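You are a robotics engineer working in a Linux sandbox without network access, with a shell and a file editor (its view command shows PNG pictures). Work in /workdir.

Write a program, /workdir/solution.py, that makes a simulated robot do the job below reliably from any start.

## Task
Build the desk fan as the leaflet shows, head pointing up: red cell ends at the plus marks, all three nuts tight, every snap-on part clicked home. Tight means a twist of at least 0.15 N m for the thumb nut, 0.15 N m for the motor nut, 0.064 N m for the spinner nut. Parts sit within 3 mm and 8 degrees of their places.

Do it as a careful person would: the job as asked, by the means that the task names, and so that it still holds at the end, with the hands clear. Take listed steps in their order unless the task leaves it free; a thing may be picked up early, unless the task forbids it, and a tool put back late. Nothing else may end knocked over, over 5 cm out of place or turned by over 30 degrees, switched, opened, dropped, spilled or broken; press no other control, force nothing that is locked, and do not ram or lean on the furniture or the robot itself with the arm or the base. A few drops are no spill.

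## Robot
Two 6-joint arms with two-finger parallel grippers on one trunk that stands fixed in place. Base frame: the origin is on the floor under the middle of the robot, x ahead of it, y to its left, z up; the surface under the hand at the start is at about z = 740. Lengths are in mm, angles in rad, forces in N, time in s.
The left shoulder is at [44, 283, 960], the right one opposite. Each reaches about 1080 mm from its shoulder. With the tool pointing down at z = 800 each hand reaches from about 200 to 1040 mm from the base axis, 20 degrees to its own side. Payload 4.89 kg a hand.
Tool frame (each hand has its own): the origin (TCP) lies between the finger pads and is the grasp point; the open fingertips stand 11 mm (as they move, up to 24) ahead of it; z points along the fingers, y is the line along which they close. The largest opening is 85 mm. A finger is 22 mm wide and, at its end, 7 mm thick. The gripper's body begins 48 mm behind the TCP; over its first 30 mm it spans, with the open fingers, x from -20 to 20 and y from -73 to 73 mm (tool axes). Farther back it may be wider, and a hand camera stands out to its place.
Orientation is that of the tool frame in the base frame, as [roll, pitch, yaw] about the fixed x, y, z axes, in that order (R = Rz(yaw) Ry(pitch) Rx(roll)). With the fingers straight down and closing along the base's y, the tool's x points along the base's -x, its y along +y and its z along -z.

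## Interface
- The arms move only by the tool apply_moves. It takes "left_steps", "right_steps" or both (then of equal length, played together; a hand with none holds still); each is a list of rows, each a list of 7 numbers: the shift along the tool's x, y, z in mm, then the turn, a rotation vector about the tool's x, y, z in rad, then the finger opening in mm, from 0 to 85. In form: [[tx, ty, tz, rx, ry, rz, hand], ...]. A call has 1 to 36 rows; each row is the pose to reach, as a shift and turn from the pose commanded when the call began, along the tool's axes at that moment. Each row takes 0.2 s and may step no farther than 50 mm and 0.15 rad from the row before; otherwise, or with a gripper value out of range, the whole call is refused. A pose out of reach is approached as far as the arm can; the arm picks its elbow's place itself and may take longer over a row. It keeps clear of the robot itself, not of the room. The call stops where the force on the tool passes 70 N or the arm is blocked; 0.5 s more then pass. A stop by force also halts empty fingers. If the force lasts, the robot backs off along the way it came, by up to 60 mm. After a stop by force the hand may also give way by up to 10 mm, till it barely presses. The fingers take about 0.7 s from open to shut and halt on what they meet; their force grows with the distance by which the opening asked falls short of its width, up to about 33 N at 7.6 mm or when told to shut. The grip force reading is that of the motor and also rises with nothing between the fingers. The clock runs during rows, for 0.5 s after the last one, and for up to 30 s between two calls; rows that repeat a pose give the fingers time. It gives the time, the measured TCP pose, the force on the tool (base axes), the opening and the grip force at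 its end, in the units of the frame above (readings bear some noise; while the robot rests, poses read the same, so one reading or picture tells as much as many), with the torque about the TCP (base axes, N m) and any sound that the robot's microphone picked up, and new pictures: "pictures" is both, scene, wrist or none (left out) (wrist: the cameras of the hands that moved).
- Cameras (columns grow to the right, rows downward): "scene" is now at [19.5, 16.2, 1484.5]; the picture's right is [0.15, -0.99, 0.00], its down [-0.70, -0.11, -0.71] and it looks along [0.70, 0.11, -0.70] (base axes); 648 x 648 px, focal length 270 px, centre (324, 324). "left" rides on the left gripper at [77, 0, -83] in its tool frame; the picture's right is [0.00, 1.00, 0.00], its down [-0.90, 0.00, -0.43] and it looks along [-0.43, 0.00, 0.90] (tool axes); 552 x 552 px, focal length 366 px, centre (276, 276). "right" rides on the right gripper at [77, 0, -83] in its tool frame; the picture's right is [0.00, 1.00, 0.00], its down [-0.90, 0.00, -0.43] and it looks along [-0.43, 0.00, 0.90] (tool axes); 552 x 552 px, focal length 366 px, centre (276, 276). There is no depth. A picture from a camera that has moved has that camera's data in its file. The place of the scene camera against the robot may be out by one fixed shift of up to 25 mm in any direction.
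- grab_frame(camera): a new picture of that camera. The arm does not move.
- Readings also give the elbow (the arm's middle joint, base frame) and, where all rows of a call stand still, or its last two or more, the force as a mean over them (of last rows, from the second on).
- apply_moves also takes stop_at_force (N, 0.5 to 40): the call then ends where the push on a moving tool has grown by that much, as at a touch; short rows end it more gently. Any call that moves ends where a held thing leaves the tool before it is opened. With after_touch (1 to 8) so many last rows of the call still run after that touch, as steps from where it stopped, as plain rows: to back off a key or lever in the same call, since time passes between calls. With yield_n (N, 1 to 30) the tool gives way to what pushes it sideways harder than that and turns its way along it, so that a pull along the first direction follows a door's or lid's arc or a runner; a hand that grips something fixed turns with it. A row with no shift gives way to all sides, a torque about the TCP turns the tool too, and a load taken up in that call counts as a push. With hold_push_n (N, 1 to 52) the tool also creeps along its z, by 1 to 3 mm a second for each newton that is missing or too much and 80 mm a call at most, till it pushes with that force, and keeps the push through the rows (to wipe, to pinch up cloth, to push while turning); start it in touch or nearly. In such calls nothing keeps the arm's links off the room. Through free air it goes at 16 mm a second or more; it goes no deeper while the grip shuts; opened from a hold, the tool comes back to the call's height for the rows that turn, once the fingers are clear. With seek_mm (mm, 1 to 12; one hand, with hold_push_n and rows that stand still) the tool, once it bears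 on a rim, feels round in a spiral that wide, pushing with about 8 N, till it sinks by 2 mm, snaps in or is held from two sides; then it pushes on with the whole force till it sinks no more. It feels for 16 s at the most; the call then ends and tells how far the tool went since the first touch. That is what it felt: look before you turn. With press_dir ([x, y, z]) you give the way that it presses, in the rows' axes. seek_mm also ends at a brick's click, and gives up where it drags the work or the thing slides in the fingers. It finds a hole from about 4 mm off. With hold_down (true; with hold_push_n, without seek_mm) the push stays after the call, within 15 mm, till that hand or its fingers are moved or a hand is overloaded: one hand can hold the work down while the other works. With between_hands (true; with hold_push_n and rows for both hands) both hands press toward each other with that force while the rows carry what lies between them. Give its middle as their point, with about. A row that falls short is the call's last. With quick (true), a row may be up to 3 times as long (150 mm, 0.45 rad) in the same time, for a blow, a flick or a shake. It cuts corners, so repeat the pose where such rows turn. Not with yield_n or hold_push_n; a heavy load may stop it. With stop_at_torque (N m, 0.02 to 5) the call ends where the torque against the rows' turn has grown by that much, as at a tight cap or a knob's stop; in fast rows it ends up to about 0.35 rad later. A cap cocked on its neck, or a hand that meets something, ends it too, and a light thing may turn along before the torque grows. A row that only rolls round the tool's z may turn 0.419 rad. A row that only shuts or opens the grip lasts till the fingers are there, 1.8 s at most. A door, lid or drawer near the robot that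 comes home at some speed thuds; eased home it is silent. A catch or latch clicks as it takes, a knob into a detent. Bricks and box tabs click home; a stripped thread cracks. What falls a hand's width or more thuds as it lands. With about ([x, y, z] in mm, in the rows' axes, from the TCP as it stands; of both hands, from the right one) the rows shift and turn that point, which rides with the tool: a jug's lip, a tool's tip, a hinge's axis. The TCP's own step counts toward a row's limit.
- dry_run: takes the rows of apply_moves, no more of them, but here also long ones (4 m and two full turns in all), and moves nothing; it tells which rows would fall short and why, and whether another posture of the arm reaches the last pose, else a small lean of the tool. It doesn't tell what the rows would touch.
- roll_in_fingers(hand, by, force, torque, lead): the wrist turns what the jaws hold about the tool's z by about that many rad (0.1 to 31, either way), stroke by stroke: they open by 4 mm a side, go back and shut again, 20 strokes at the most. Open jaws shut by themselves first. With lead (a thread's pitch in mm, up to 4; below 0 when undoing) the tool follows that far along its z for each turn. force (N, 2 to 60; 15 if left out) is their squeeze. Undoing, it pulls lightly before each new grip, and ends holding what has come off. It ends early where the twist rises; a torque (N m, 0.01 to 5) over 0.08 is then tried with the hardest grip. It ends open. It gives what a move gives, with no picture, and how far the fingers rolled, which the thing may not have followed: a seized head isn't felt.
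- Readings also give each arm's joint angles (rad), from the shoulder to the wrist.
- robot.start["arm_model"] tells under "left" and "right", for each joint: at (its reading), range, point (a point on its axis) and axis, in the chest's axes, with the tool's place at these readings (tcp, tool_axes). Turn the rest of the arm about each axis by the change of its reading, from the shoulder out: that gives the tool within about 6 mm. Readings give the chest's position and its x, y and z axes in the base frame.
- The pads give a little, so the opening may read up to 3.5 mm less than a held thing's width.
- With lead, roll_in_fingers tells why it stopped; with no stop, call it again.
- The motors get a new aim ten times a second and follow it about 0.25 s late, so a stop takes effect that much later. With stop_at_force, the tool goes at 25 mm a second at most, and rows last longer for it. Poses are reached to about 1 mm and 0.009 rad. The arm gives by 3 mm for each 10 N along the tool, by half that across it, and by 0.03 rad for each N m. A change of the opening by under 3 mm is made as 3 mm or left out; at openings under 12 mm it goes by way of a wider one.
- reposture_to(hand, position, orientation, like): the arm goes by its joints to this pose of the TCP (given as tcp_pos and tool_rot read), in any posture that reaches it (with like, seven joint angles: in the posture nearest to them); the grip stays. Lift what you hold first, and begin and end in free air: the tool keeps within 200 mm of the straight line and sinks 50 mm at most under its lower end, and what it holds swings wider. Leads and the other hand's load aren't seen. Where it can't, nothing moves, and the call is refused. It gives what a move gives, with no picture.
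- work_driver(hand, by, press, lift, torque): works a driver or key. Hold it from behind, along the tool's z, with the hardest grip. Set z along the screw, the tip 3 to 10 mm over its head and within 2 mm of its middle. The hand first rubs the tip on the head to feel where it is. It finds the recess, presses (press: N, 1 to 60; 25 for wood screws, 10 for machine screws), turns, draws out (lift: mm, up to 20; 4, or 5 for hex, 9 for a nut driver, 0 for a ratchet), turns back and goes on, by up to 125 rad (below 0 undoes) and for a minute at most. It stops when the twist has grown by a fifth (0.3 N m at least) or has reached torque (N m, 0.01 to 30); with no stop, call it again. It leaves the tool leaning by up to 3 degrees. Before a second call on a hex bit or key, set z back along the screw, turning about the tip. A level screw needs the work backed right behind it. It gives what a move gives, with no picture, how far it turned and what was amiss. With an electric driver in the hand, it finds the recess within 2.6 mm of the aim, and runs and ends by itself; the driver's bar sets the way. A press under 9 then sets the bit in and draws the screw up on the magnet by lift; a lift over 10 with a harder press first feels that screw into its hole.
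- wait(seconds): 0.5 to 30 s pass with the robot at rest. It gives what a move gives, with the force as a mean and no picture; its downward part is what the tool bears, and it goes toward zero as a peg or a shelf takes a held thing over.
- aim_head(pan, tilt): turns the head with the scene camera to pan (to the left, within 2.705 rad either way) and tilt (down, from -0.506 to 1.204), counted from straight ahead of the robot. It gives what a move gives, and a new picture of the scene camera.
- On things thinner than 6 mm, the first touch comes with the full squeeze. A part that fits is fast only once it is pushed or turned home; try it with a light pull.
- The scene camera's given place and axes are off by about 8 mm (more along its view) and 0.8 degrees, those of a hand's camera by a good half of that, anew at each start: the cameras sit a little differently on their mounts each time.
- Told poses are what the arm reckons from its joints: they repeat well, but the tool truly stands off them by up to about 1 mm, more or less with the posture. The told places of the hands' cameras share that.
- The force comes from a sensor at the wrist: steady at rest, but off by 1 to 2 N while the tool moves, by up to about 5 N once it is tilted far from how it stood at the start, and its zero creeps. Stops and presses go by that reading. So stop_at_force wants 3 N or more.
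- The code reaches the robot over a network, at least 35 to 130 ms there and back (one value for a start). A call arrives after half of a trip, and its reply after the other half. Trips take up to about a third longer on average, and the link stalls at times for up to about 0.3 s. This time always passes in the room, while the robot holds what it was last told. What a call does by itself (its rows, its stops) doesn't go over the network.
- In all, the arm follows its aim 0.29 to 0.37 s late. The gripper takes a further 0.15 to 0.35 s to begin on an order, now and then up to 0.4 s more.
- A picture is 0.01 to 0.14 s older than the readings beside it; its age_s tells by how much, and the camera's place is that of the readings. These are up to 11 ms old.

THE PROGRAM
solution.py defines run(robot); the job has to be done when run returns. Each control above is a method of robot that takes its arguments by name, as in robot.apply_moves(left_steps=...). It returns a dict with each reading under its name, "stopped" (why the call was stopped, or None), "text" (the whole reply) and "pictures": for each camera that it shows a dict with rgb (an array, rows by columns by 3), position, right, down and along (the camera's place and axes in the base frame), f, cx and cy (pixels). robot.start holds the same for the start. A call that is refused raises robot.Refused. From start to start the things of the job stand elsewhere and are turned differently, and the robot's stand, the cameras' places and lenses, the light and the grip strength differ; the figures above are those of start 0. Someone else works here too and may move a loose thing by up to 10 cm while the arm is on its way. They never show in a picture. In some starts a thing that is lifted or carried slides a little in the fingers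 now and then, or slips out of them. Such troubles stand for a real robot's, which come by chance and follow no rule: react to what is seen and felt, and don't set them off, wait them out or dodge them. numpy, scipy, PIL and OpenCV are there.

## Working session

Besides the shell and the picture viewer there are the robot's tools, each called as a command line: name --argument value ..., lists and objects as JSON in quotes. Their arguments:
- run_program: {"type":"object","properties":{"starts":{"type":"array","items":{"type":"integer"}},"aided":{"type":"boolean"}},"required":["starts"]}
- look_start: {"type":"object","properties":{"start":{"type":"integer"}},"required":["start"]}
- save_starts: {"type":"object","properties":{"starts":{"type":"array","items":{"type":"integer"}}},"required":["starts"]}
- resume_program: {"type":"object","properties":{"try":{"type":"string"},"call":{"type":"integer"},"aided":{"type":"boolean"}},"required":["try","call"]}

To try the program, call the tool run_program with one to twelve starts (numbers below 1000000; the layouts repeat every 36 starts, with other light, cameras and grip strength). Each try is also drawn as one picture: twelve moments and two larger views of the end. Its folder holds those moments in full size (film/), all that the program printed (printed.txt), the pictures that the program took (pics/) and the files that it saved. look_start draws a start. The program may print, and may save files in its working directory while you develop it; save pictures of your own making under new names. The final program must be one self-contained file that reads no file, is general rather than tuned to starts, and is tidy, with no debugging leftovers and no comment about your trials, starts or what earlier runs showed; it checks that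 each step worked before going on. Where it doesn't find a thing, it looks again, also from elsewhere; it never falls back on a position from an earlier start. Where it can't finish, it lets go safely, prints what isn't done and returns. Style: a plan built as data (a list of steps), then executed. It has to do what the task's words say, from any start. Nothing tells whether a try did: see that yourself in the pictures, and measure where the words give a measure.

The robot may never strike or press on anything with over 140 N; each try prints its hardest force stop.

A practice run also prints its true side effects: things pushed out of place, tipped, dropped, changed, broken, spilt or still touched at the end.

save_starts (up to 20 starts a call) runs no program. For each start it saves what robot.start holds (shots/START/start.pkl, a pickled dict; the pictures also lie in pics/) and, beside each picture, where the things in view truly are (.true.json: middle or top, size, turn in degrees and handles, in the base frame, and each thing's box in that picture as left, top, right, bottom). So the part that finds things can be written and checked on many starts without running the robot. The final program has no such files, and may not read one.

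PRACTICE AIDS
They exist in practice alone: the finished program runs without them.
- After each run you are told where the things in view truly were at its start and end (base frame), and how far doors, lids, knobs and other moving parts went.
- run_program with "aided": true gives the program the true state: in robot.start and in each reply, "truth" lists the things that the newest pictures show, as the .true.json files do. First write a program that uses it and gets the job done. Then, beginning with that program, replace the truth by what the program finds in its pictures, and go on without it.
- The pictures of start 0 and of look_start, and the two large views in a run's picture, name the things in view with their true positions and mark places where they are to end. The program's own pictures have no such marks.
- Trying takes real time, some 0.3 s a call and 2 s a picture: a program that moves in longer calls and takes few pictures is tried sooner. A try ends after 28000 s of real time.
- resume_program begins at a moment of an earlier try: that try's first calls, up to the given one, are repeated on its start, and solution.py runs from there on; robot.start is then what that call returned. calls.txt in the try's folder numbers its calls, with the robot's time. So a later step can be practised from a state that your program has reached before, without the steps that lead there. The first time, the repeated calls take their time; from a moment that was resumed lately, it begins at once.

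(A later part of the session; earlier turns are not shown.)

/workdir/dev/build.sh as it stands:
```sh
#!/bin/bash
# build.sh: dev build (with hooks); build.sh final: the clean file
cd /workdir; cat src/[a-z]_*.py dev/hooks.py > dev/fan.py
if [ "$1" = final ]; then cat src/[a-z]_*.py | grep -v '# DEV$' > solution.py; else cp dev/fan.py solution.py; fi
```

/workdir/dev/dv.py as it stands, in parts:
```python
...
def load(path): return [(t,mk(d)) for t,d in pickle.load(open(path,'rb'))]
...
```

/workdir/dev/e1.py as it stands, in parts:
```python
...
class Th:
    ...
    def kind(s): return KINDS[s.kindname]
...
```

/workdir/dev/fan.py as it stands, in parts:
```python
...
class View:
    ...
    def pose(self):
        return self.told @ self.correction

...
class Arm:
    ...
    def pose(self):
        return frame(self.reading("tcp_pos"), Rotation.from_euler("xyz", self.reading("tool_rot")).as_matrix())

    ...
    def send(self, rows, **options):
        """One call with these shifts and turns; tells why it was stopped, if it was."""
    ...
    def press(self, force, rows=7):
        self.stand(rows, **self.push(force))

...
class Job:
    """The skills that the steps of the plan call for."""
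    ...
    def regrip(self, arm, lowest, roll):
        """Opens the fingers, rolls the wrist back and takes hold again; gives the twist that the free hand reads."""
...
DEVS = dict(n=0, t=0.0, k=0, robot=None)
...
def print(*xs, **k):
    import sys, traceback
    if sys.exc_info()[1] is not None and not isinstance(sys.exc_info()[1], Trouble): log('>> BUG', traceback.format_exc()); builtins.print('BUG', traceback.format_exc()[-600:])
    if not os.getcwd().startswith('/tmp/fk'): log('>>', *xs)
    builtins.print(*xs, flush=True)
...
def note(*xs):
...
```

```bash
cd /workdir && cat dev/hooks.py; grep -h "twists" runs/018_start4[0-3]/log.txt | cut -c1-260
```

```text
# ---- dev hooks (never in the final file)
import pickle, time, os, json, resource
np.set_printoptions(precision=2, suppress=True, linewidth=200)
DEVS = dict(n=0, t=0.0, k=0, robot=None)
import builtins
def log(*xs, **k):
    if os.getcwd().startswith('/tmp/fk'): return builtins.print(*xs)
    with open('log.txt', 'a') as f: builtins.print(*xs, file=f)
def print(*xs, **k):
    import sys, traceback
    if sys.exc_info()[1] is not None and not isinstance(sys.exc_info()[1], Trouble): log('>> BUG', traceback.format_exc()); builtins.print('BUG', traceback.format_exc()[-600:])
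    if not os.getcwd().startswith('/tmp/fk'): log('>>', *xs)
    builtins.print(*xs, flush=True)
def P(T): return f'({T[0,3]:.1f},{T[1,3]:.1f},{T[2,3]:.1f} y{math.degrees(yaw_of(T)):.1f} t{math.degrees(tilt_of(T)):.1f})'
def delta(T, fit): return f'{(fit.pose-T)[:3,3]} r{np.degrees(rotvec(fit.pose[:3,:3]@T[:3,:3].T)).round(1)} s{fit.share:.2f}/{fit.count}'
def forces(a): return f'F{a.reading("force")} T{a.reading("ft_torque")}'
def note(*xs):
    out, last = [], None
    for x in xs:
        if isinstance(x, Thing): out.append(x.kind.name + P(x.pose)); last = x
        elif isinstance(x, Fit): out.append(delta(last.pose, x))
        elif isinstance(x, np.ndarray) and x.shape == (4, 4): out.append(P(x))
        elif isinstance(x, (float, np.floating)): out.append(f'{x:.2f}')
        else: out.append(str(x))
    log(f'  [{DEVS["n"]}]', *out)
TNAME={'base':'round fan base','ballast':'steel ballast','cell':'long cell','deck':'base deck','yoke':'fan yoke','motor':'large motor','rotor':'large rotor','push pin':'guard rivet'}
def true_of(kind, pose):
    c = apply(pose, (0, 0, kind.height / 2)); L = [t for t in DEVS.get('truth') or [] if t['name'] == TNAME.get(kind.name, kind.name)]
    return (min(L, key=lambda t: np.linalg.norm(t['centre'] - c)) if L else None), c
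def truly(arm, grip):
    t, c = true_of(arm.load.kind, arm.pose @ grip)
    return f"TRUE{(arm.pose[:3,:3].T @ (t['centre'] - c)).round(1)} t{t['tilt']}/{math.degrees(tilt_of(arm.pose @ grip)):.0f} y{math.degrees(wrap(math.radians(t['yaw']) - yaw_of(arm.pose @ grip), math.pi / 2)):.0f}" if t else ''
def truly_seated(thing, pose):
    t, c = true_of(thing.kind, pose)
    return f"TRUE{(t['centre'] - c).round(1)} z{t['centre'][2]:.0f} t{t['tilt']}" if t else ''
def keep_views(tag, views, arm=None):
    os.makedirs('views', exist_ok=True)
    pickle.dump([(tag, dict(jpg=cv2.imencode('.png', v.rgb)[1], f=v.f, centre=v.centre, told=v.told, tool=v.tool, opening=v.opening, correction=v.correction,
                            grip=v.riders[1][1] if len(v.riders) > 1 else None)) for v in views] + [('things', DEVS['things'](), DEVS.get('truth'), arm and (arm.pose, arm.grip))], open(f'views/{DEVS["n"]:04d}_{tag.replace(" ","_")}.pkl', 'wb'))
class Logged:
    def __init__(s, robot): s._r = robot; s.start = robot.start; s.Refused = robot.Refused; DEVS['robot'] = s
    def __getattr__(s, name):
        f = getattr(s._r, name)
        def g(**kw):
            r = f(**kw); DEVS['n'] += 1; DEVS['t'] = r.get('t', DEVS['t'])
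            ex = [l for l in r['text'].split('\n') if l and not l.startswith(('t:', 'left_', 'right_', 'chest', 'head pan')) and 'by as much as was asked' not in l and 'joints allow' not in l] if name != 'grab_frame' else []
            if ex: log(f'  [{DEVS["n"]}] !', ' | '.join(ex)[:300], flush=True)
            if r.get('truth'): DEVS['truth'] = r['truth']
            return r
        return g
def dump_things(job): return [(t.kind.name, t.pose, t.fitted, t.fast, t.lost, t.askew) for t in job.bench.things]
SEATS = list(dict.fromkeys(a for s in PLAN for a in s.arguments if isinstance(a, Seat)))
def checkpoint(job, step):
    T = job.bench.things; DEVS['things'] = lambda: dump_things(job)
    st = dict(truth=DEVS.get('truth'), n=DEVS['n'], step=step.name, things=dump_things(job), places=job.bench.places, inland=job.bench.inland,
              arms=[(a.correction, a.asked) for a in job.arms], silence={k.name: v - job.link.clicks for k, v in job.silence.items()}, seated={SEATS.index(s): T.index(t) for s, t in job.seated.items()})
    os.makedirs('states', exist_ok=True); pickle.dump(st, open(f'states/{DEVS["n"]:04d}.pkl', 'wb'))
    log(f'== {step.name} @{DEVS["n"]} t={DEVS["t"]:.0f} cpu={time.process_time():.0f} mem={resource.getrusage(0).ru_maxrss>>10} {time.strftime("%H:%M")}', flush=True)
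def restore(job):
    if not os.path.exists('/workdir/dev/resume.txt') or job.link.reply.get('t', 0) < 1: return None
    st = pickle.load(open(open('/workdir/dev/resume.txt').read().strip(), 'rb')); K = {k.name: k for k in KINDS}; DEVS['n'] = st['n']
    job.bench.things = [Thing(K[k], *r) for k, *r in st['things']]; job.bench.places, job.bench.inland = st['places'], st['inland']
    for a, (c, asked) in zip(job.arms, st['arms']): a.correction, a.asked = c, asked
    job.silence = {K[k]: v for k, v in st.get('silence', {}).items()}
    job.seated = {SEATS[i]: job.bench.things[j] for i, j in st['seated'].items()}
    return PLAN[[s.name for s in PLAN].index(st['step']):]
  [335] twists [0.0, 0.03, 0.05, 0.07, 0.08, 0.17, 0.13, 0.14, 0.14, 0.18, 0.19, 0.23, 0.23, 0.29] zero 0.04 F[-3.9 -3.5 15.6] T[-0.07  0.11  0.33]
  [578] twists [0.0, 0.12, 0.25, 0.33] zero 0.01 F[-3.4 -3.1 17. ] T[-0.14  0.06  0.34]
  [693] twists [0.0, 0.1, 0.1, 0.1, 0.14] zero -0.00 F[-3.8  1.4 15.5] T[0.01 0.07 0.14]
  [342] twists [0.0, 0.06, 0.1, 0.11, 0.12, 0.14, 0.13, 0.16, 0.18, 0.21, 0.18, 0.23, 0.21, 0.25, 0.22, 0.22, 0.2, 0.23, 0.22, 0.15, 0.16, 0.08, 0.09, 0.17, 0.39] zero -0.02 F[-1.4  1.6 15.7] T[0.   0.16 0.37]
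  [536] twists [0.0, 0.14, 0.18, 0.21, 0.32] zero -0.03 F[-3.5 -2.1 16.1] T[-0.11  0.05  0.29]
  [652] twists [0.0, 0.12, 0.12, 0.12, 0.03, 0.18] zero -0.04 F[-2.7  1.3 14.9] T[-0.09  0.11  0.14]
  [353] twists [0.0, 0.06, 0.06, 0.09, 0.12, 0.13, 0.12, 0.16, 0.16, 0.17, 0.2, 0.2, 0.23, 0.24, 0.33] zero -0.02 F[-5.1  0.8 16.7] T[0.12 0.17 0.31]
  [548] twists [0.0, 0.17, 0.31] zero -0.02 F[-3.8  0.3 15.3] T[0.02 0.12 0.29]
  [656] twists [0.0, 0.1, 0.1, 0.12, 0.21] zero -0.02 F[-3.6  0.9 17.8] T[0.07 0.21 0.19]
  [344] twists [0.0, 0.05, 0.06, 0.11, 0.09, 0.01, 0.13, 0.16, 0.18, 0.15, 0.2, 0.18, 0.23, 0.19, 0.21, 0.22, 0.22, 0.24, 0.26] zero -0.02 F[-1.5  0.  15.7] T[ 0.06 -0.11  0.24]
  [538] twists [0.0, 0.09, 0.28] zero 0.00 F[-0.7 -2.1 15.3] T[0.05 0.   0.28]
  [660] twists [0.0, 0.11, 0.11, 0.1, 0.2] zero -0.01 F[-3.3 -0.6 13.6] T[ 0.25 -0.13  0.19]
```

```bash
cd /workdir && for r in 014 015 016 017 018; do grep -h "twists" runs/${r}_start*/log.txt 2>/dev/null; done | sed 's/.*twists //' | python3 -c "
import sys,re
rows=[l for l in sys.stdin]
print(len(rows))
for l in rows:
    a=eval(l[:l.index(']')+1])
    if a[-1]<0.126 or len(a)>=28: print(l.strip()[:230])
"; ls runs/018_start41; grep -h -A3 "stroke" runs/018_start41/log.txt | grep stroke | cut -c1-150
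```

```text
118
[0.0, 0.05, 0.06, 0.09, 0.13, 0.1, 0.13, 0.12, 0.17, 0.17, 0.2, 0.19, 0.2, 0.21, 0.22, 0.22, 0.24, 0.25, 0.23, 0.22, 0.23, 0.21, 0.24, 0.23, 0.21, 0.14, 0.14, 0.15, 0.11, 0.36] zero 0.02 F[-3.7 -3.9 16.2] T[0.05 0.19 0.38]
calls.txt
film
film.png
log.txt
pics
printed.txt
solution.py
states
views
  [268] stroke 0 -2.65 [-0.83  0.21  6.87] F[-1.5  0.2  4.5] T[-0.03  0.09  0.02]
  [274] stroke 1 -2.65 [-0.13  0.41  3.07] F[-0.9  0.3  3.5] T[-0.02  0.11  0.02]
  [280] stroke 2 -2.65 [-0.13  0.31  1.27] F[-1.6  1.6  5.7] T[0.02 0.09 0.03]
  [286] stroke 3 -2.64 [-0.53  0.11 -2.13] F[-0.6  1.3  5.9] T[-0.01  0.16  0.02]
  [292] stroke 4 -2.65 [-0.23  0.11 -3.83] F[-0.6  1.   4.3] T[-0.07  0.04  0.01]
  [298] stroke 5 -2.65 [ 0.07  0.21 -3.13] F[-0.7  0.3  6. ] T[0.04 0.13 0.01]
  [304] stroke 6 -2.65 [-0.63  0.11 -3.43] F[-0.7  0.6  4. ] T[0.   0.09 0.02]
  [310] stroke 7 -2.02 [-0.33 -0.29 -3.53] F[1.  0.2 0.1] T[ 0.   0.  -0.1]
  [512] stroke 0 -2.65 [-0.36 -0.57  3.29] F[-0.3 -0.2  4.6] T[-0.03 -0.03  0.  ]
  [518] stroke 1 -2.65 [0.14 0.03 0.49] F[-0.2  0.3  4. ] T[-0.08  0.    0.  ]
  [524] stroke 2 -1.80 [ 0.14 -0.27 -0.81] F[-1.   0.4  0.8] T[-0.04 -0.07 -0.13]
  [597] stroke 0 -2.65 [0.32 0.02 5.53] F[-3.2  0.9  6.6] T[-0.14  0.18 -0.02]
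  [603] stroke 1 -2.65 [1.22 0.12 1.73] F[-0.5 -0.1  3.9] T[-0.06  0.08 -0.02]
  [609] stroke 2 -2.65 [ 0.72  0.22 -1.47] F[-0.4  1.1  4.5] T[-0.1   0.13 -0.03]
  [615] stroke 3 -2.65 [ 0.62  0.42 -3.37] F[-0.7  0.2  3.6] T[-0.04  0.07  0.  ]
  [621] stroke 4 -2.65 [ 0.62  0.32 -3.37] F[-1.1  0.7  6. ] T[-0.1   0.12 -0.02]
  [627] stroke 5 -2.64 [ 0.72  0.12 -3.77] F[-1.2  0.6  5.7] T[-0.08  0.11 -0.02]
  [633] stroke 6 -2.65 [ 0.72  0.12 -3.67] F[-1.2  1.   5.4] T[-0.1   0.04 -0.03]
  [639] stroke 7 0.25 [ 0.52 -0.08 -3.47] F[ 0.1  0.5 -0.1] T[-0.02  0.08 -0.13]
```

```bash
cd /workdir && cat > dev/undo.py <<'EOF'

_tighten = Job.tighten
def tighten(self, arm, aim, zero):
    if not _tighten(self, arm, aim, zero): return False
    z = self.regrip(arm, arm.pose[2, 3] + 1, -0.5)
    push = 16 if DEVS['n'] % 2 else 10
    arm.press(push)
    tw = [arm.twist - z]
    for k in range(22):
        arm.send([[0, 0, 0, 0, 0, -0.04]] * 4, hold_push_n=push)
        tw.append(arm.twist - z)
    note('reverse', arm.load.kind.name, push, np.round(tw, 2).tolist(), 'zero', z)
    arm.press(2, 4)
    zero = self.regrip(arm, arm.pose[2, 3] + 1, 1.5)
    return _tighten(self, arm, aim, zero)
Job.tighten = tighten
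EOF
dev/build.sh; cat dev/fan.py dev/undo.py > solution.py; python3 -c "import ast;ast.parse(open('solution.py').read())"; ls dev/resume.txt 2>/dev/null
```

```text
(no output)
```

run_program --starts '[108,109,110,111,112,113,114,115,116,117,118,119]' --aided true

```text
start 108: the program ran to its end; ended at 2054 s after 979 calls; force stops 0; side effects: none; picture: runs/019_start108/film.png
truly, at the start (base frame, mm): round fan base middle [743.0, 121.0, 772.0], turned -91.0 degrees; steel ballast middle [926.0, 307.0, 750.0], turned 124.0 degrees; long cell middle [657.0, 509.0, 757.0], turned 2.0 degrees; long cell middle [652.0, 613.0, 749.0], turned -40.0 degrees; fan yoke middle [808.0, 351.0, 781.0], turned -79.0 degrees; motor guard middle [677.0, -65.0, 769.0], turned -89.0 degrees; large motor middle [869.0, 60.0, 774.0], turned 137.0 degrees; large rotor middle [854.0, 553.0, 751.0], turned -25.0 degrees; domed guard middle [877.0, -301.0, 759.0], turned 43.0 degrees; speed board middle [986.0, 386.0, 755.0], turned -32.0 degrees; base deck middle [674.0, 321.0, 750.0], turned -86.0 degrees; speed knob middle [894.0, 241.0, 747.0], turned 141.0 degrees; thumb nut middle [581.0, 141.0, 748.0], turned -31.0 degrees; pivot cap middle [932.0, 183.0, 748.0], turned -165.0 degrees; pivot cap middle [881.0, 146.0, 748.0], turned 66.0 degrees; motor nut middle [910.0, -67.0, 749.0], turned -150.0 degrees
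truly, at the end (base frame, mm): round fan base middle [745.0, 121.0, 772.0], turned -86.0 degrees; fan yoke middle [745.0, 121.0, 823.0], turned -86.0 degrees; motor guard middle [745.0, 121.0, 845.0], turned -86.0 degrees; large rotor middle [747.0, 122.0, 864.0], turned -50.0 degrees; domed guard middle [744.0, 121.0, 889.0], turned 94.0 degrees; base deck middle [745.0, 121.0, 776.0], turned -86.0 degrees; speed knob middle [702.0, 118.0, 781.0], turned -86.0 degrees; pivot cap middle [750.0, 35.0, 864.0], turned -86.0 degrees; pivot cap middle [739.0, 207.0, 864.0], turned -86.0 degrees; motor nut middle [745.0, 121.0, 843.0], turned -160.0 degrees; guard rivet middle [828.0, 126.0, 878.0], turned -14.0 degrees; guard rivet middle [662.0, 115.0, 878.0], turned -7.0 degrees; hub plug middle [744.0, 121.0, 907.0], turned -14.0 degrees; cell holder middle [659.0, 475.0, 750.0], turned -88.0 degrees
domed guard: the domed guard is no longer as it was.
The fan is built.

start 109: the program ran to its end; ended at 2445 s after 1232 calls; force stops 0; side effects: none; picture: runs/019_start109/film.png
truly, at the start (base frame, mm): round fan base middle [639.0, 186.0, 772.0], turned -85.0 degrees; steel ballast middle [501.0, 255.0, 750.0], turned 112.0 degrees; long cell middle [593.0, 697.0, 749.0], turned 115.0 degrees; long cell middle [552.0, 613.0, 749.0], turned 0.0 degrees; fan yoke middle [738.0, 446.0, 781.0], turned 50.0 degrees; motor guard middle [575.0, -11.0, 769.0], turned -96.0 degrees; large motor middle [648.0, -167.0, 774.0], turned 69.0 degrees; large rotor middle [855.0, 638.0, 751.0], turned -83.0 degrees; domed guard middle [822.0, -160.0, 759.0], turned 7.0 degrees; speed board middle [816.0, 311.0, 755.0], turned 60.0 degrees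; base deck middle [536.0, 380.0, 750.0], turned -87.0 degrees; speed knob middle [841.0, 535.0, 747.0], turned 82.0 degrees; thumb nut middle [507.0, 155.0, 748.0], turned 57.0 degrees; pivot cap middle [811.0, 195.0, 748.0], turned -97.0 degrees; pivot cap middle [786.0, 147.0, 748.0], turned -121.0 degrees; motor nut middle [722.0, -21.0, 749.0], turned -91.0 degrees
truly, at the end (base frame, mm): round fan base middle [648.0, 186.0, 772.0], turned -102.0 degrees; fan yoke middle [649.0, 187.0, 823.0], turned -102.0 degrees; motor guard middle [649.0, 186.0, 845.0], turned -103.0 degrees; large rotor middle [650.0, 183.0, 864.0], turned -174.0 degrees; domed guard middle [649.0, 187.0, 889.0], turned 77.0 degrees; base deck middle [648.0, 186.0, 776.0], turned -102.0 degrees; speed knob middle [606.0, 196.0, 781.0], turned -98.0 degrees; pivot cap middle [630.0, 103.0, 864.0], turned 79.0 degrees; pivot cap middle [667.0, 271.0, 864.0], turned -103.0 degrees; motor nut middle [649.0, 186.0, 843.0], turned -87.0 degrees; guard rivet middle [730.0, 168.0, 878.0], turned -87.0 degrees; guard rivet middle [568.0, 205.0, 878.0], turned 39.0 degrees; hub plug middle [649.0, 187.0, 907.0], turned 1.0 degrees; cell holder middle [542.0, 530.0, 750.0], turned -87.0 degrees
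The cell has shifted in the fingers.
The speed board has shifted in the fingers.
The yoke has shifted in the fingers.
The pivot cap has shifted in the fingers.
The rotor has shifted in the fingers.
spinner nut: the spinner nut slipped out of the fingers.
Trouble: the left arm was stopped: stopped in row 3 (left hand): the held thing left the tool; the commanded pose is now the measured one.
The fan is built.

start 110: the program ran to its end; ended at 2984 s after 1358 calls; force stops 0; side effects: none; picture: runs/019_start110/film.png
truly, at the start (base frame, mm): round fan base middle [708.0, -30.0, 772.0], turned -91.0 degrees; steel ballast middle [810.0, 146.0, 750.0], turned -106.0 degrees; long cell middle [599.0, 456.0, 749.0], turned -178.0 degrees; long cell middle [737.0, 435.0, 749.0], turned 25.0 degrees; fan yoke middle [748.0, 209.0, 781.0], turned -85.0 degrees; motor guard middle [673.0, -222.0, 769.0], turned -88.0 degrees; large motor middle [807.0, -184.0, 774.0], turned -143.0 degrees; large rotor middle [919.0, 409.0, 751.0], turned 86.0 degrees; domed guard middle [803.0, -501.0, 759.0], turned 69.0 degrees; speed board middle [883.0, -35.0, 755.0], turned -41.0 degrees; base deck middle [631.0, 169.0, 750.0], turned 87.0 degrees; speed knob middle [877.0, 247.0, 747.0], turned 19.0 degrees; thumb nut middle [583.0, 50.0, 748.0], turned -45.0 degrees; pivot cap middle [901.0, 144.0, 748.0], turned 23.0 degrees; pivot cap middle [930.0, 84.0, 748.0], turned -25.0 degrees; motor nut middle [888.0, -267.0, 749.0], turned -156.0 degrees
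truly, at the end (base frame, mm): round fan base middle [712.0, -30.0, 772.0], turned -92.0 degrees; fan yoke middle [712.0, -29.0, 823.0], turned -91.0 degrees; motor guard middle [712.0, -28.0, 845.0], turned -91.0 degrees; large rotor middle [711.0, -25.0, 864.0], turned 17.0 degrees; domed guard middle [712.0, -29.0, 889.0], turned 89.0 degrees; base deck middle [712.0, -30.0, 776.0], turned -92.0 degrees; speed knob middle [669.0, -28.0, 781.0], turned -92.0 degrees; pivot cap middle [714.0, 57.0, 864.0], turned -91.0 degrees; pivot cap middle [711.0, -115.0, 864.0], turned -91.0 degrees; motor nut middle [712.0, -28.0, 843.0], turned -169.0 degrees; guard rivet middle [795.0, -30.0, 878.0], turned -171.0 degrees; guard rivet middle [629.0, -27.0, 878.0], turned 165.0 degrees; hub plug middle [712.0, -29.0, 907.0], turned -115.0 degrees; cell holder middle [651.0, 323.0, 750.0], turned -86.0 degrees
The cell has shifted in the fingers.
speed board: the speed board is no longer as it was.
deck: the deck slipped out of the fingers.
yoke: the yoke slipped out of the fingers.
The yoke has shifted in the fingers.
first push pin: the push pin does not sit on its seat.
The push pin has shifted in the fingers.
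second push pin: the push pin slipped out of the fingers.
Trouble: the push pin slipped out of the fingers.
The fan is built.

start 111: the program ran to its end; ended at 2250 s after 1093 calls; force stops 0; side effects: none; picture: runs/019_start111/film.png
truly, at the start (base frame, mm): round fan base middle [723.0, 22.0, 772.0], turned -96.0 degrees; steel ballast middle [585.0, 93.0, 750.0], turned -92.0 degrees; long cell middle [612.0, 552.0, 749.0], turned 144.0 degrees; long cell middle [693.0, 486.0, 749.0], turned -98.0 degrees; fan yoke middle [777.0, 219.0, 781.0], turned -88.0 degrees; motor guard middle [668.0, -173.0, 769.0], turned -90.0 degrees; large motor middle [846.0, 103.0, 774.0], turned 22.0 degrees; large rotor middle [829.0, 448.0, 751.0], turned -87.0 degrees; domed guard middle [853.0, -406.0, 759.0], turned -101.0 degrees; speed board middle [932.0, 25.0, 755.0], turned -66.0 degrees; base deck middle [648.0, 216.0, 750.0], turned -86.0 degrees; speed knob middle [941.0, 297.0, 747.0], turned -5.0 degrees; thumb nut middle [598.0, -38.0, 748.0], turned -137.0 degrees; pivot cap middle [876.0, 205.0, 748.0], turned 56.0 degrees; pivot cap middle [866.0, -229.0, 748.0], turned -153.0 degrees; motor nut middle [834.0, -118.0, 749.0], turned -6.0 degrees
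truly, at the end (base frame, mm): round fan base middle [729.0, 24.0, 772.0], turned -98.0 degrees; fan yoke middle [729.0, 24.0, 823.0], turned -98.0 degrees; motor guard middle [729.0, 24.0, 845.0], turned -98.0 degrees; large rotor middle [731.0, 25.0, 864.0], turned -68.0 degrees; domed guard middle [729.0, 25.0, 889.0], turned -98.0 degrees; base deck middle [729.0, 24.0, 776.0], turned -98.0 degrees; speed knob middle [686.0, 30.0, 781.0], turned -98.0 degrees; pivot cap middle [742.0, 109.0, 864.0], turned -98.0 degrees; pivot cap middle [716.0, -61.0, 864.0], turned -98.0 degrees; motor nut middle [729.0, 24.0, 843.0], turned 3.0 degrees; guard rivet middle [811.0, 12.0, 878.0], turned -20.0 degrees; guard rivet middle [647.0, 37.0, 878.0], turned -56.0 degrees; hub plug middle [729.0, 25.0, 907.0], turned -170.0 degrees; cell holder middle [642.0, 380.0, 750.0], turned -87.0 degrees
spinner nut: the fingers did not close on the spinner nut.
spinner nut: the spinner nut is no longer as it was.
The fan is built.

start 112: the program ran to its end; ended at 3744 s after 2000 calls; force stops 0; side effects: none; picture: runs/019_start112/film.png
truly, at the start (base frame, mm): round fan base middle [591.0, 130.0, 772.0], turned -93.0 degrees; steel ballast middle [474.0, 156.0, 750.0], turned 11.0 degrees; long cell middle [452.0, 423.0, 749.0], turned 139.0 degrees; long cell middle [597.0, 578.0, 749.0], turned 99.0 degrees; fan yoke middle [756.0, 434.0, 781.0], turned 179.0 degrees; motor guard middle [570.0, -73.0, 769.0], turned -89.0 degrees; large motor middle [732.0, 155.0, 774.0], turned -16.0 degrees; large rotor middle [806.0, 569.0, 751.0], turned 106.0 degrees; domed guard middle [689.0, -241.0, 759.0], turned -94.0 degrees; speed board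 middle [616.0, 503.0, 755.0], turned -94.0 degrees; base deck middle [547.0, 299.0, 750.0], turned -89.0 degrees; speed knob middle [786.0, 191.0, 747.0], turned -102.0 degrees; thumb nut middle [472.0, 96.0, 748.0], turned -33.0 degrees; pivot cap middle [802.0, -9.0, 748.0], turned -46.0 degrees; pivot cap middle [752.0, 91.0, 748.0], turned 66.0 degrees; motor nut middle [730.0, -39.0, 749.0], turned -94.0 degrees
truly, at the end (base frame, mm): round fan base middle [604.0, 141.0, 772.0], turned -95.0 degrees; fan yoke middle [605.0, 142.0, 823.0], turned 84.0 degrees; motor guard middle [605.0, 142.0, 845.0], turned -96.0 degrees; large rotor middle [604.0, 145.0, 864.0], turned 22.0 degrees; domed guard middle [604.0, 143.0, 889.0], turned -96.0 degrees; base deck middle [604.0, 141.0, 776.0], turned -95.0 degrees; speed knob middle [562.0, 145.0, 781.0], turned -94.0 degrees; pivot cap middle [597.0, 56.0, 864.0], turned -96.0 degrees; pivot cap middle [613.0, 227.0, 864.0], turned 85.0 degrees; motor nut middle [605.0, 142.0, 843.0], turned -82.0 degrees; guard rivet middle [687.0, 134.0, 878.0], turned 112.0 degrees; guard rivet middle [522.0, 150.0, 878.0], turned -41.0 degrees; hub plug middle [604.0, 143.0, 907.0], turned 170.0 degrees; cell holder middle [542.0, 480.0, 750.0], turned -87.0 degrees
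spinner nut: the spinner nut does not get tight.
second push pin: the push pin does not sit on its seat.
second push pin: the fingers did not close on the push pin.
The fan is built.

start 113: the program ran to its end; ended at 2222 s after 1163 calls; force stops 0; side effects: none; picture: runs/019_start113/film.png
truly, at the start (base frame, mm): round fan base middle [747.0, 137.0, 772.0], turned -87.0 degrees; steel ballast middle [611.0, 204.0, 750.0], turned -24.0 degrees; long cell middle [641.0, 579.0, 749.0], turned 118.0 degrees; long cell middle [576.0, 466.0, 749.0], turned 91.0 degrees; fan yoke middle [772.0, 329.0, 781.0], turned -68.0 degrees; motor guard middle [682.0, -61.0, 769.0], turned -87.0 degrees; large motor middle [836.0, -140.0, 774.0], turned 57.0 degrees; large rotor middle [809.0, 510.0, 751.0], turned -91.0 degrees; domed guard middle [768.0, -295.0, 759.0], turned -73.0 degrees; speed board middle [968.0, 351.0, 755.0], turned 12.0 degrees; base deck middle [599.0, 325.0, 750.0], turned 75.0 degrees; speed knob middle [861.0, 193.0, 747.0], turned -161.0 degrees; thumb nut middle [583.0, 94.0, 748.0], turned 36.0 degrees; pivot cap middle [914.0, 270.0, 748.0], turned -126.0 degrees; pivot cap middle [934.0, -38.0, 748.0], turned -171.0 degrees; motor nut middle [869.0, -32.0, 749.0], turned 155.0 degrees
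truly, at the end (base frame, mm): round fan base middle [752.0, 135.0, 772.0], turned -89.0 degrees; fan yoke middle [753.0, 136.0, 823.0], turned -89.0 degrees; motor guard middle [753.0, 136.0, 845.0], turned -89.0 degrees; large rotor middle [756.0, 135.0, 864.0], turned -125.0 degrees; domed guard middle [753.0, 136.0, 889.0], turned -90.0 degrees; base deck middle [752.0, 135.0, 776.0], turned -89.0 degrees; speed knob middle [709.0, 134.0, 781.0], turned -89.0 degrees; pivot cap middle [752.0, 222.0, 864.0], turned 91.0 degrees; pivot cap middle [754.0, 50.0, 864.0], turned -90.0 degrees; motor nut middle [753.0, 136.0, 843.0], turned 173.0 degrees; guard rivet middle [836.0, 137.0, 878.0], turned 27.0 degrees; guard rivet middle [670.0, 136.0, 878.0], turned 87.0 degrees; hub plug middle [753.0, 136.0, 907.0], turned -73.0 degrees; cell holder middle [642.0, 480.0, 750.0], turned -87.0 degrees
The pivot cap has shifted in the fingers.
spinner nut: the spinner nut slipped out of the fingers.
Trouble: the left arm was stopped: stopped in row 3 (left hand): the held thing left the tool; the commanded pose is now the measured one.
The fan is built.

start 114: the program ran to its end; ended at 2877 s after 1420 calls; force stops 0; side effects: none; picture: runs/019_start114/film.png
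truly, at the start (base frame, mm): round fan base middle [770.0, 131.0, 772.0], turned -96.0 degrees; steel ballast middle [629.0, 198.0, 750.0], turned -74.0 degrees; long cell middle [784.0, 395.0, 749.0], turned -154.0 degrees; long cell middle [607.0, 561.0, 749.0], turned 69.0 degrees; fan yoke middle [846.0, 327.0, 781.0], turned -94.0 degrees; motor guard middle [756.0, -76.0, 769.0], turned -89.0 degrees; large motor middle [896.0, 16.0, 774.0], turned -101.0 degrees; large rotor middle [883.0, 582.0, 751.0], turned -34.0 degrees; domed guard middle [773.0, -323.0, 759.0], turned 139.0 degrees; speed board middle [1000.0, 429.0, 755.0], turned 14.0 degrees; base deck middle [726.0, 311.0, 750.0], turned -94.0 degrees; speed knob middle [993.0, 175.0, 747.0], turned 116.0 degrees; thumb nut middle [646.0, 73.0, 748.0], turned 127.0 degrees; pivot cap middle [979.0, 364.0, 748.0], turned 71.0 degrees; pivot cap middle [946.0, 305.0, 748.0], turned -86.0 degrees; motor nut middle [968.0, -53.0, 749.0], turned 83.0 degrees
truly, at the end (base frame, mm): round fan base middle [777.0, 127.0, 772.0], turned -109.0 degrees; fan yoke middle [777.0, 127.0, 823.0], turned 70.0 degrees; motor guard middle [778.0, 126.0, 845.0], turned -110.0 degrees; large rotor middle [780.0, 127.0, 864.0], turned -73.0 degrees; domed guard middle [778.0, 126.0, 889.0], turned -110.0 degrees; base deck middle [777.0, 127.0, 776.0], turned -109.0 degrees; speed knob middle [736.0, 141.0, 781.0], turned -107.0 degrees; pivot cap middle [806.0, 208.0, 864.0], turned -109.0 degrees; pivot cap middle [749.0, 46.0, 864.0], turned -110.0 degrees; motor nut middle [778.0, 126.0, 843.0], turned 110.0 degrees; guard rivet middle [856.0, 99.0, 878.0], turned -18.0 degrees; guard rivet middle [699.0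, 154.0, 878.0], turned 87.0 degrees; hub plug middle [778.0, 126.0, 907.0], turned 154.0 degrees; cell holder middle [701.0, 474.0, 750.0], turned -99.0 degrees
The cell has shifted in the fingers.
deck: the deck slipped out of the fingers.
The speed knob has shifted in the fingers.
yoke: the yoke slipped out of the fingers.
thumb nut: the fingers did not close on the thumb nut.
thumb nut: the thumb nut is no longer as it was.
The motor has shifted in the fingers.
The spinner nut has shifted in the fingers.
domed guard: the domed guard slipped out of the fingers.
The fan is built.

start 115: the program ran to its end; ended at 2170 s after 1021 calls; force stops 0; side effects: none; picture: runs/019_start115/film.png
truly, at the start (base frame, mm): round fan base middle [667.0, 121.0, 772.0], turned -95.0 degrees; steel ballast middle [481.0, 207.0, 750.0], turned 175.0 degrees; long cell middle [548.0, 632.0, 749.0], turned -168.0 degrees; long cell middle [468.0, 437.0, 749.0], turned -179.0 degrees; fan yoke middle [695.0, 325.0, 781.0], turned -86.0 degrees; motor guard middle [563.0, -77.0, 769.0], turned -89.0 degrees; large motor middle [735.0, -65.0, 774.0], turned -10.0 degrees; large rotor middle [686.0, 575.0, 751.0], turned 160.0 degrees; domed guard middle [747.0, -311.0, 759.0], turned -32.0 degrees; speed board middle [803.0, 223.0, 755.0], turned 114.0 degrees; base deck middle [562.0, 328.0, 750.0], turned -79.0 degrees; speed knob middle [815.0, 80.0, 747.0], turned 45.0 degrees; thumb nut middle [522.0, 61.0, 748.0], turned 28.0 degrees; pivot cap middle [683.0, -53.0, 748.0], turned -10.0 degrees; pivot cap middle [779.0, 133.0, 748.0], turned 55.0 degrees; motor nut middle [781.0, -146.0, 749.0], turned -48.0 degrees
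truly, at the end (base frame, mm): round fan base middle [671.0, 127.0, 772.0], turned -90.0 degrees; fan yoke middle [671.0, 127.0, 823.0], turned -90.0 degrees; motor guard middle [670.0, 127.0, 845.0], turned -90.0 degrees; large rotor middle [673.0, 126.0, 864.0], turned -109.0 degrees; domed guard middle [670.0, 127.0, 889.0], turned 90.0 degrees; base deck middle [671.0, 127.0, 776.0], turned -90.0 degrees; speed knob middle [628.0, 127.0, 781.0], turned -90.0 degrees; pivot cap middle [671.0, 213.0, 864.0], turned -90.0 degrees; pivot cap middle [670.0, 41.0, 864.0], turned 90.0 degrees; motor nut middle [670.0, 127.0, 843.0], turned -29.0 degrees; guard rivet middle [587.0, 128.0, 878.0], turned 43.0 degrees; guard rivet middle [753.0, 127.0, 878.0], turned 17.0 degrees; hub plug middle [670.0, 127.0, 907.0], turned -73.0 degrees; cell holder middle [542.0, 480.0, 750.0], turned -87.0 degrees
second pivot cap: the fingers did not close on the pivot cap.
second pivot cap: the pivot cap is no longer as it was.
The fan is built.

start 116: the program ran to its end; ended at 2334 s after 1264 calls; force stops 0; side effects: none; picture: runs/019_start116/film.png
truly, at the start (base frame, mm): round fan base middle [735.0, 124.0, 772.0], turned -83.0 degrees; steel ballast middle [605.0, 184.0, 750.0], turned -86.0 degrees; long cell middle [580.0, 590.0, 749.0], turned 22.0 degrees; long cell middle [571.0, 467.0, 749.0], turned 103.0 degrees; fan yoke middle [782.0, 326.0, 781.0], turned -90.0 degrees; motor guard middle [670.0, -66.0, 769.0], turned -92.0 degrees; large motor middle [860.0, 142.0, 774.0], turned -166.0 degrees; large rotor middle [794.0, 579.0, 751.0], turned -9.0 degrees; domed guard middle [948.0, -209.0, 759.0], turned -165.0 degrees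; speed board middle [902.0, 232.0, 755.0], turned 0.0 degrees; base deck middle [641.0, 304.0, 750.0], turned -89.0 degrees; speed knob middle [879.0, 387.0, 747.0], turned -110.0 degrees; thumb nut middle [593.0, 73.0, 748.0], turned -160.0 degrees; pivot cap middle [815.0, -131.0, 748.0], turned 165.0 degrees; pivot cap middle [925.0, 310.0, 748.0], turned 138.0 degrees; motor nut middle [832.0, -21.0, 749.0], turned -157.0 degrees
truly, at the end (base frame, mm): round fan base middle [746.0, 132.0, 772.0], turned -91.0 degrees; fan yoke middle [747.0, 133.0, 823.0], turned 89.0 degrees; motor guard middle [747.0, 133.0, 845.0], turned -91.0 degrees; large motor middle [747.0, 133.0, 853.0], turned 88.0 degrees; large rotor middle [749.0, 135.0, 864.0], turned -53.0 degrees; domed guard middle [948.0, -209.0, 759.0], turned -165.0 degrees; base deck middle [746.0, 132.0, 776.0], turned -91.0 degrees; speed knob middle [703.0, 132.0, 781.0], turned -91.0 degrees; pivot cap middle [745.0, 47.0, 865.0], turned -91.0 degrees; pivot cap middle [748.0, 219.0, 865.0], turned 89.0 degrees; motor nut middle [747.0, 133.0, 843.0], turned 174.0 degrees; spinner nut middle [747.0, 133.0, 884.0], turned 54.0 degrees; guard rivet middle [761.0, 469.0, 751.0], turned 143.0 degrees; guard rivet middle [583.0, 116.0, 751.0], turned 0.0 degrees; hub plug middle [916.0, 54.0, 748.0], turned 47.0 degrees; cell holder middle [655.0, 510.0, 750.0], turned -84.0 degrees
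The motor has shifted in the fingers.
The rotor has shifted in the fingers.
spinner nut: the spinner nut does not get tight.
spinner nut: the left hand has no room.
spinner nut: the left hand has no room.
spinner nut: the left hand has no room.
spinner nut: the left hand has no room.
spinner nut: the left hand has no room.
spinner nut: the left hand has no room.
Not done: spinner nut, domed guard, first push pin, second push pin, push pins pushed home, hub plug, pivot caps still home.

start 117: the program ran to its end; ended at 2603 s after 1281 calls; force stops 0; side effects: none; picture: runs/019_start117/film.png
truly, at the start (base frame, mm): round fan base middle [711.0, 140.0, 772.0], turned -91.0 degrees; steel ballast middle [586.0, 159.0, 750.0], turned 137.0 degrees; long cell middle [619.0, 592.0, 749.0], turned 8.0 degrees; long cell middle [643.0, 477.0, 757.0], turned 1.0 degrees; fan yoke middle [844.0, 250.0, 781.0], turned -100.0 degrees; motor guard middle [651.0, -44.0, 769.0], turned -87.0 degrees; large motor middle [814.0, 6.0, 774.0], turned 103.0 degrees; large rotor middle [920.0, 538.0, 751.0], turned 57.0 degrees; domed guard middle [931.0, -295.0, 759.0], turned -72.0 degrees; speed board middle [1037.0, 367.0, 755.0], turned -37.0 degrees; base deck middle [653.0, 315.0, 750.0], turned -80.0 degrees; speed knob middle [948.0, 392.0, 747.0], turned -27.0 degrees; thumb nut middle [582.0, 101.0, 748.0], turned 61.0 degrees; pivot cap middle [893.0, -104.0, 748.0], turned 71.0 degrees; pivot cap middle [938.0, -10.0, 748.0], turned -92.0 degrees; motor nut middle [801.0, -104.0, 749.0], turned 72.0 degrees
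truly, at the end (base frame, mm): round fan base middle [719.0, 139.0, 772.0], turned -95.0 degrees; fan yoke middle [719.0, 139.0, 823.0], turned 85.0 degrees; motor guard middle [719.0, 138.0, 845.0], turned -95.0 degrees; large rotor middle [719.0, 141.0, 864.0], turned 13.0 degrees; domed guard middle [719.0, 137.0, 889.0], turned -95.0 degrees; base deck middle [719.0, 139.0, 776.0], turned -94.0 degrees; speed knob middle [676.0, 142.0, 781.0], turned -95.0 degrees; pivot cap middle [727.0, 224.0, 864.0], turned 85.0 degrees; pivot cap middle [711.0, 53.0, 864.0], turned -95.0 degrees; motor nut middle [719.0, 138.0, 843.0], turned 85.0 degrees; guard rivet middle [636.0, 146.0, 878.0], turned -13.0 degrees; guard rivet middle [802.0, 130.0, 878.0], turned -167.0 degrees; hub plug middle [719.0, 137.0, 907.0], turned -111.0 degrees; cell holder middle [643.0, 481.0, 750.0], turned -89.0 degrees
far parts fetched: the fingers did not close on the pivot cap.
far parts fetched: the pivot cap is no longer as it was.
The yoke has shifted in the fingers.
spinner nut: the spinner nut slipped out of the fingers.
Trouble: the left arm was stopped: stopped in row 3 (left hand): the held thing left the tool; the commanded pose is now the measured one.
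The fan is built.

start 118: the program ran to its end; ended at 2368 s after 1182 calls; force stops 0; side effects: none; picture: runs/019_start118/film.png
truly, at the start (base frame, mm): round fan base middle [811.0, 20.0, 772.0], turned -91.0 degrees; steel ballast middle [676.0, 65.0, 750.0], turned -32.0 degrees; long cell middle [757.0, 381.0, 754.0], turned -176.0 degrees; long cell middle [606.0, 394.0, 749.0], turned -114.0 degrees; fan yoke middle [873.0, 219.0, 781.0], turned -84.0 degrees; motor guard middle [722.0, -170.0, 769.0], turned -86.0 degrees; large motor middle [790.0, 175.0, 774.0], turned -171.0 degrees; large rotor middle [949.0, 452.0, 751.0], turned -175.0 degrees; domed guard middle [1050.0, -329.0, 759.0], turned -150.0 degrees; speed board middle [954.0, 287.0, 755.0], turned 146.0 degrees; base deck middle [655.0, 247.0, 750.0], turned 80.0 degrees; speed knob middle [937.0, 231.0, 747.0], turned -5.0 degrees; thumb nut middle [620.0, 19.0, 748.0], turned 77.0 degrees; pivot cap middle [940.0, 107.0, 748.0], turned 147.0 degrees; pivot cap middle [929.0, -4.0, 748.0], turned 111.0 degrees; motor nut middle [940.0, -74.0, 749.0], turned 33.0 degrees
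truly, at the end (base frame, mm): round fan base middle [813.0, 17.0, 772.0], turned -97.0 degrees; fan yoke middle [813.0, 17.0, 823.0], turned -97.0 degrees; motor guard middle [814.0, 18.0, 845.0], turned -97.0 degrees; large rotor middle [814.0, 15.0, 864.0], turned -169.0 degrees; domed guard middle [813.0, 17.0, 889.0], turned -97.0 degrees; base deck middle [813.0, 17.0, 776.0], turned -97.0 degrees; speed knob middle [770.0, 22.0, 781.0], turned -97.0 degrees; pivot cap middle [803.0, -68.0, 864.0], turned 83.0 degrees; pivot cap middle [824.0, 103.0, 864.0], turned 83.0 degrees; motor nut middle [814.0, 18.0, 843.0], turned 29.0 degrees; guard rivet middle [731.0, 28.0, 878.0], turned 150.0 degrees; guard rivet middle [896.0, 8.0, 878.0], turned 45.0 degrees; hub plug middle [813.0, 17.0, 907.0], turned 145.0 degrees; cell holder middle [691.0, 422.0, 750.0], turned -92.0 degrees
second cell: the fingers did not close on the cell.
second cell: the cell is no longer as it was.
The domed guard has shifted in the fingers.
The fan is built.

start 119: the program ran to its end; ended at 2273 s after 1070 calls; force stops 0; side effects: none; picture: runs/019_start119/film.png
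truly, at the start (base frame, mm): round fan base middle [697.0, 85.0, 772.0], turned -90.0 degrees; steel ballast middle [560.0, 118.0, 750.0], turned 2.0 degrees; long cell middle [629.0, 591.0, 749.0], turned -135.0 degrees; long cell middle [542.0, 530.0, 749.0], turned 58.0 degrees; fan yoke middle [735.0, 271.0, 781.0], turned -96.0 degrees; motor guard middle [597.0, -110.0, 769.0], turned -10.0 degrees; large motor middle [816.0, 133.0, 774.0], turned -146.0 degrees; large rotor middle [876.0, 541.0, 751.0], turned 19.0 degrees; domed guard middle [712.0, -359.0, 759.0], turned 172.0 degrees; speed board middle [861.0, 298.0, 755.0], turned 89.0 degrees; base deck middle [583.0, 260.0, 750.0], turned 68.0 degrees; speed knob middle [810.0, 194.0, 747.0], turned -153.0 degrees; thumb nut middle [544.0, 55.0, 748.0], turned 174.0 degrees; pivot cap middle [934.0, 412.0, 748.0], turned -45.0 degrees; pivot cap middle [832.0, -54.0, 748.0], turned -162.0 degrees; motor nut middle [799.0, -145.0, 749.0], turned 7.0 degrees
truly, at the end (base frame, mm): round fan base middle [700.0, 86.0, 772.0], turned -88.0 degrees; fan yoke middle [700.0, 86.0, 823.0], turned 91.0 degrees; motor guard middle [700.0, 86.0, 845.0], turned 91.0 degrees; large rotor middle [701.0, 88.0, 864.0], turned -17.0 degrees; domed guard middle [700.0, 87.0, 889.0], turned -89.0 degrees; base deck middle [700.0, 86.0, 776.0], turned -88.0 degrees; speed knob middle [657.0, 85.0, 781.0], turned -88.0 degrees; pivot cap middle [698.0, 172.0, 864.0], turned -88.0 degrees; pivot cap middle [701.0, 0.0, 864.0], turned -89.0 degrees; motor nut middle [700.0, 86.0, 843.0], turned 24.0 degrees; guard rivet middle [783.0, 88.0, 878.0], turned 147.0 degrees; guard rivet middle [617.0, 84.0, 878.0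], turned 86.0 degrees; hub plug middle [700.0, 87.0, 907.0], turned -34.0 degrees; cell holder middle [592.0, 430.0, 750.0], turned -87.0 degrees
The cell has shifted in the fingers.
The cell has shifted in the fingers.
speed board: the fingers did not close on the speed board.
speed board: the speed board is no longer as it was.
The speed board has shifted in the fingers.
The deck has shifted in the fingers.
domed guard: the domed guard slipped out of the fingers.
The hub plug has shifted in the fingers.
The fan is built.
```

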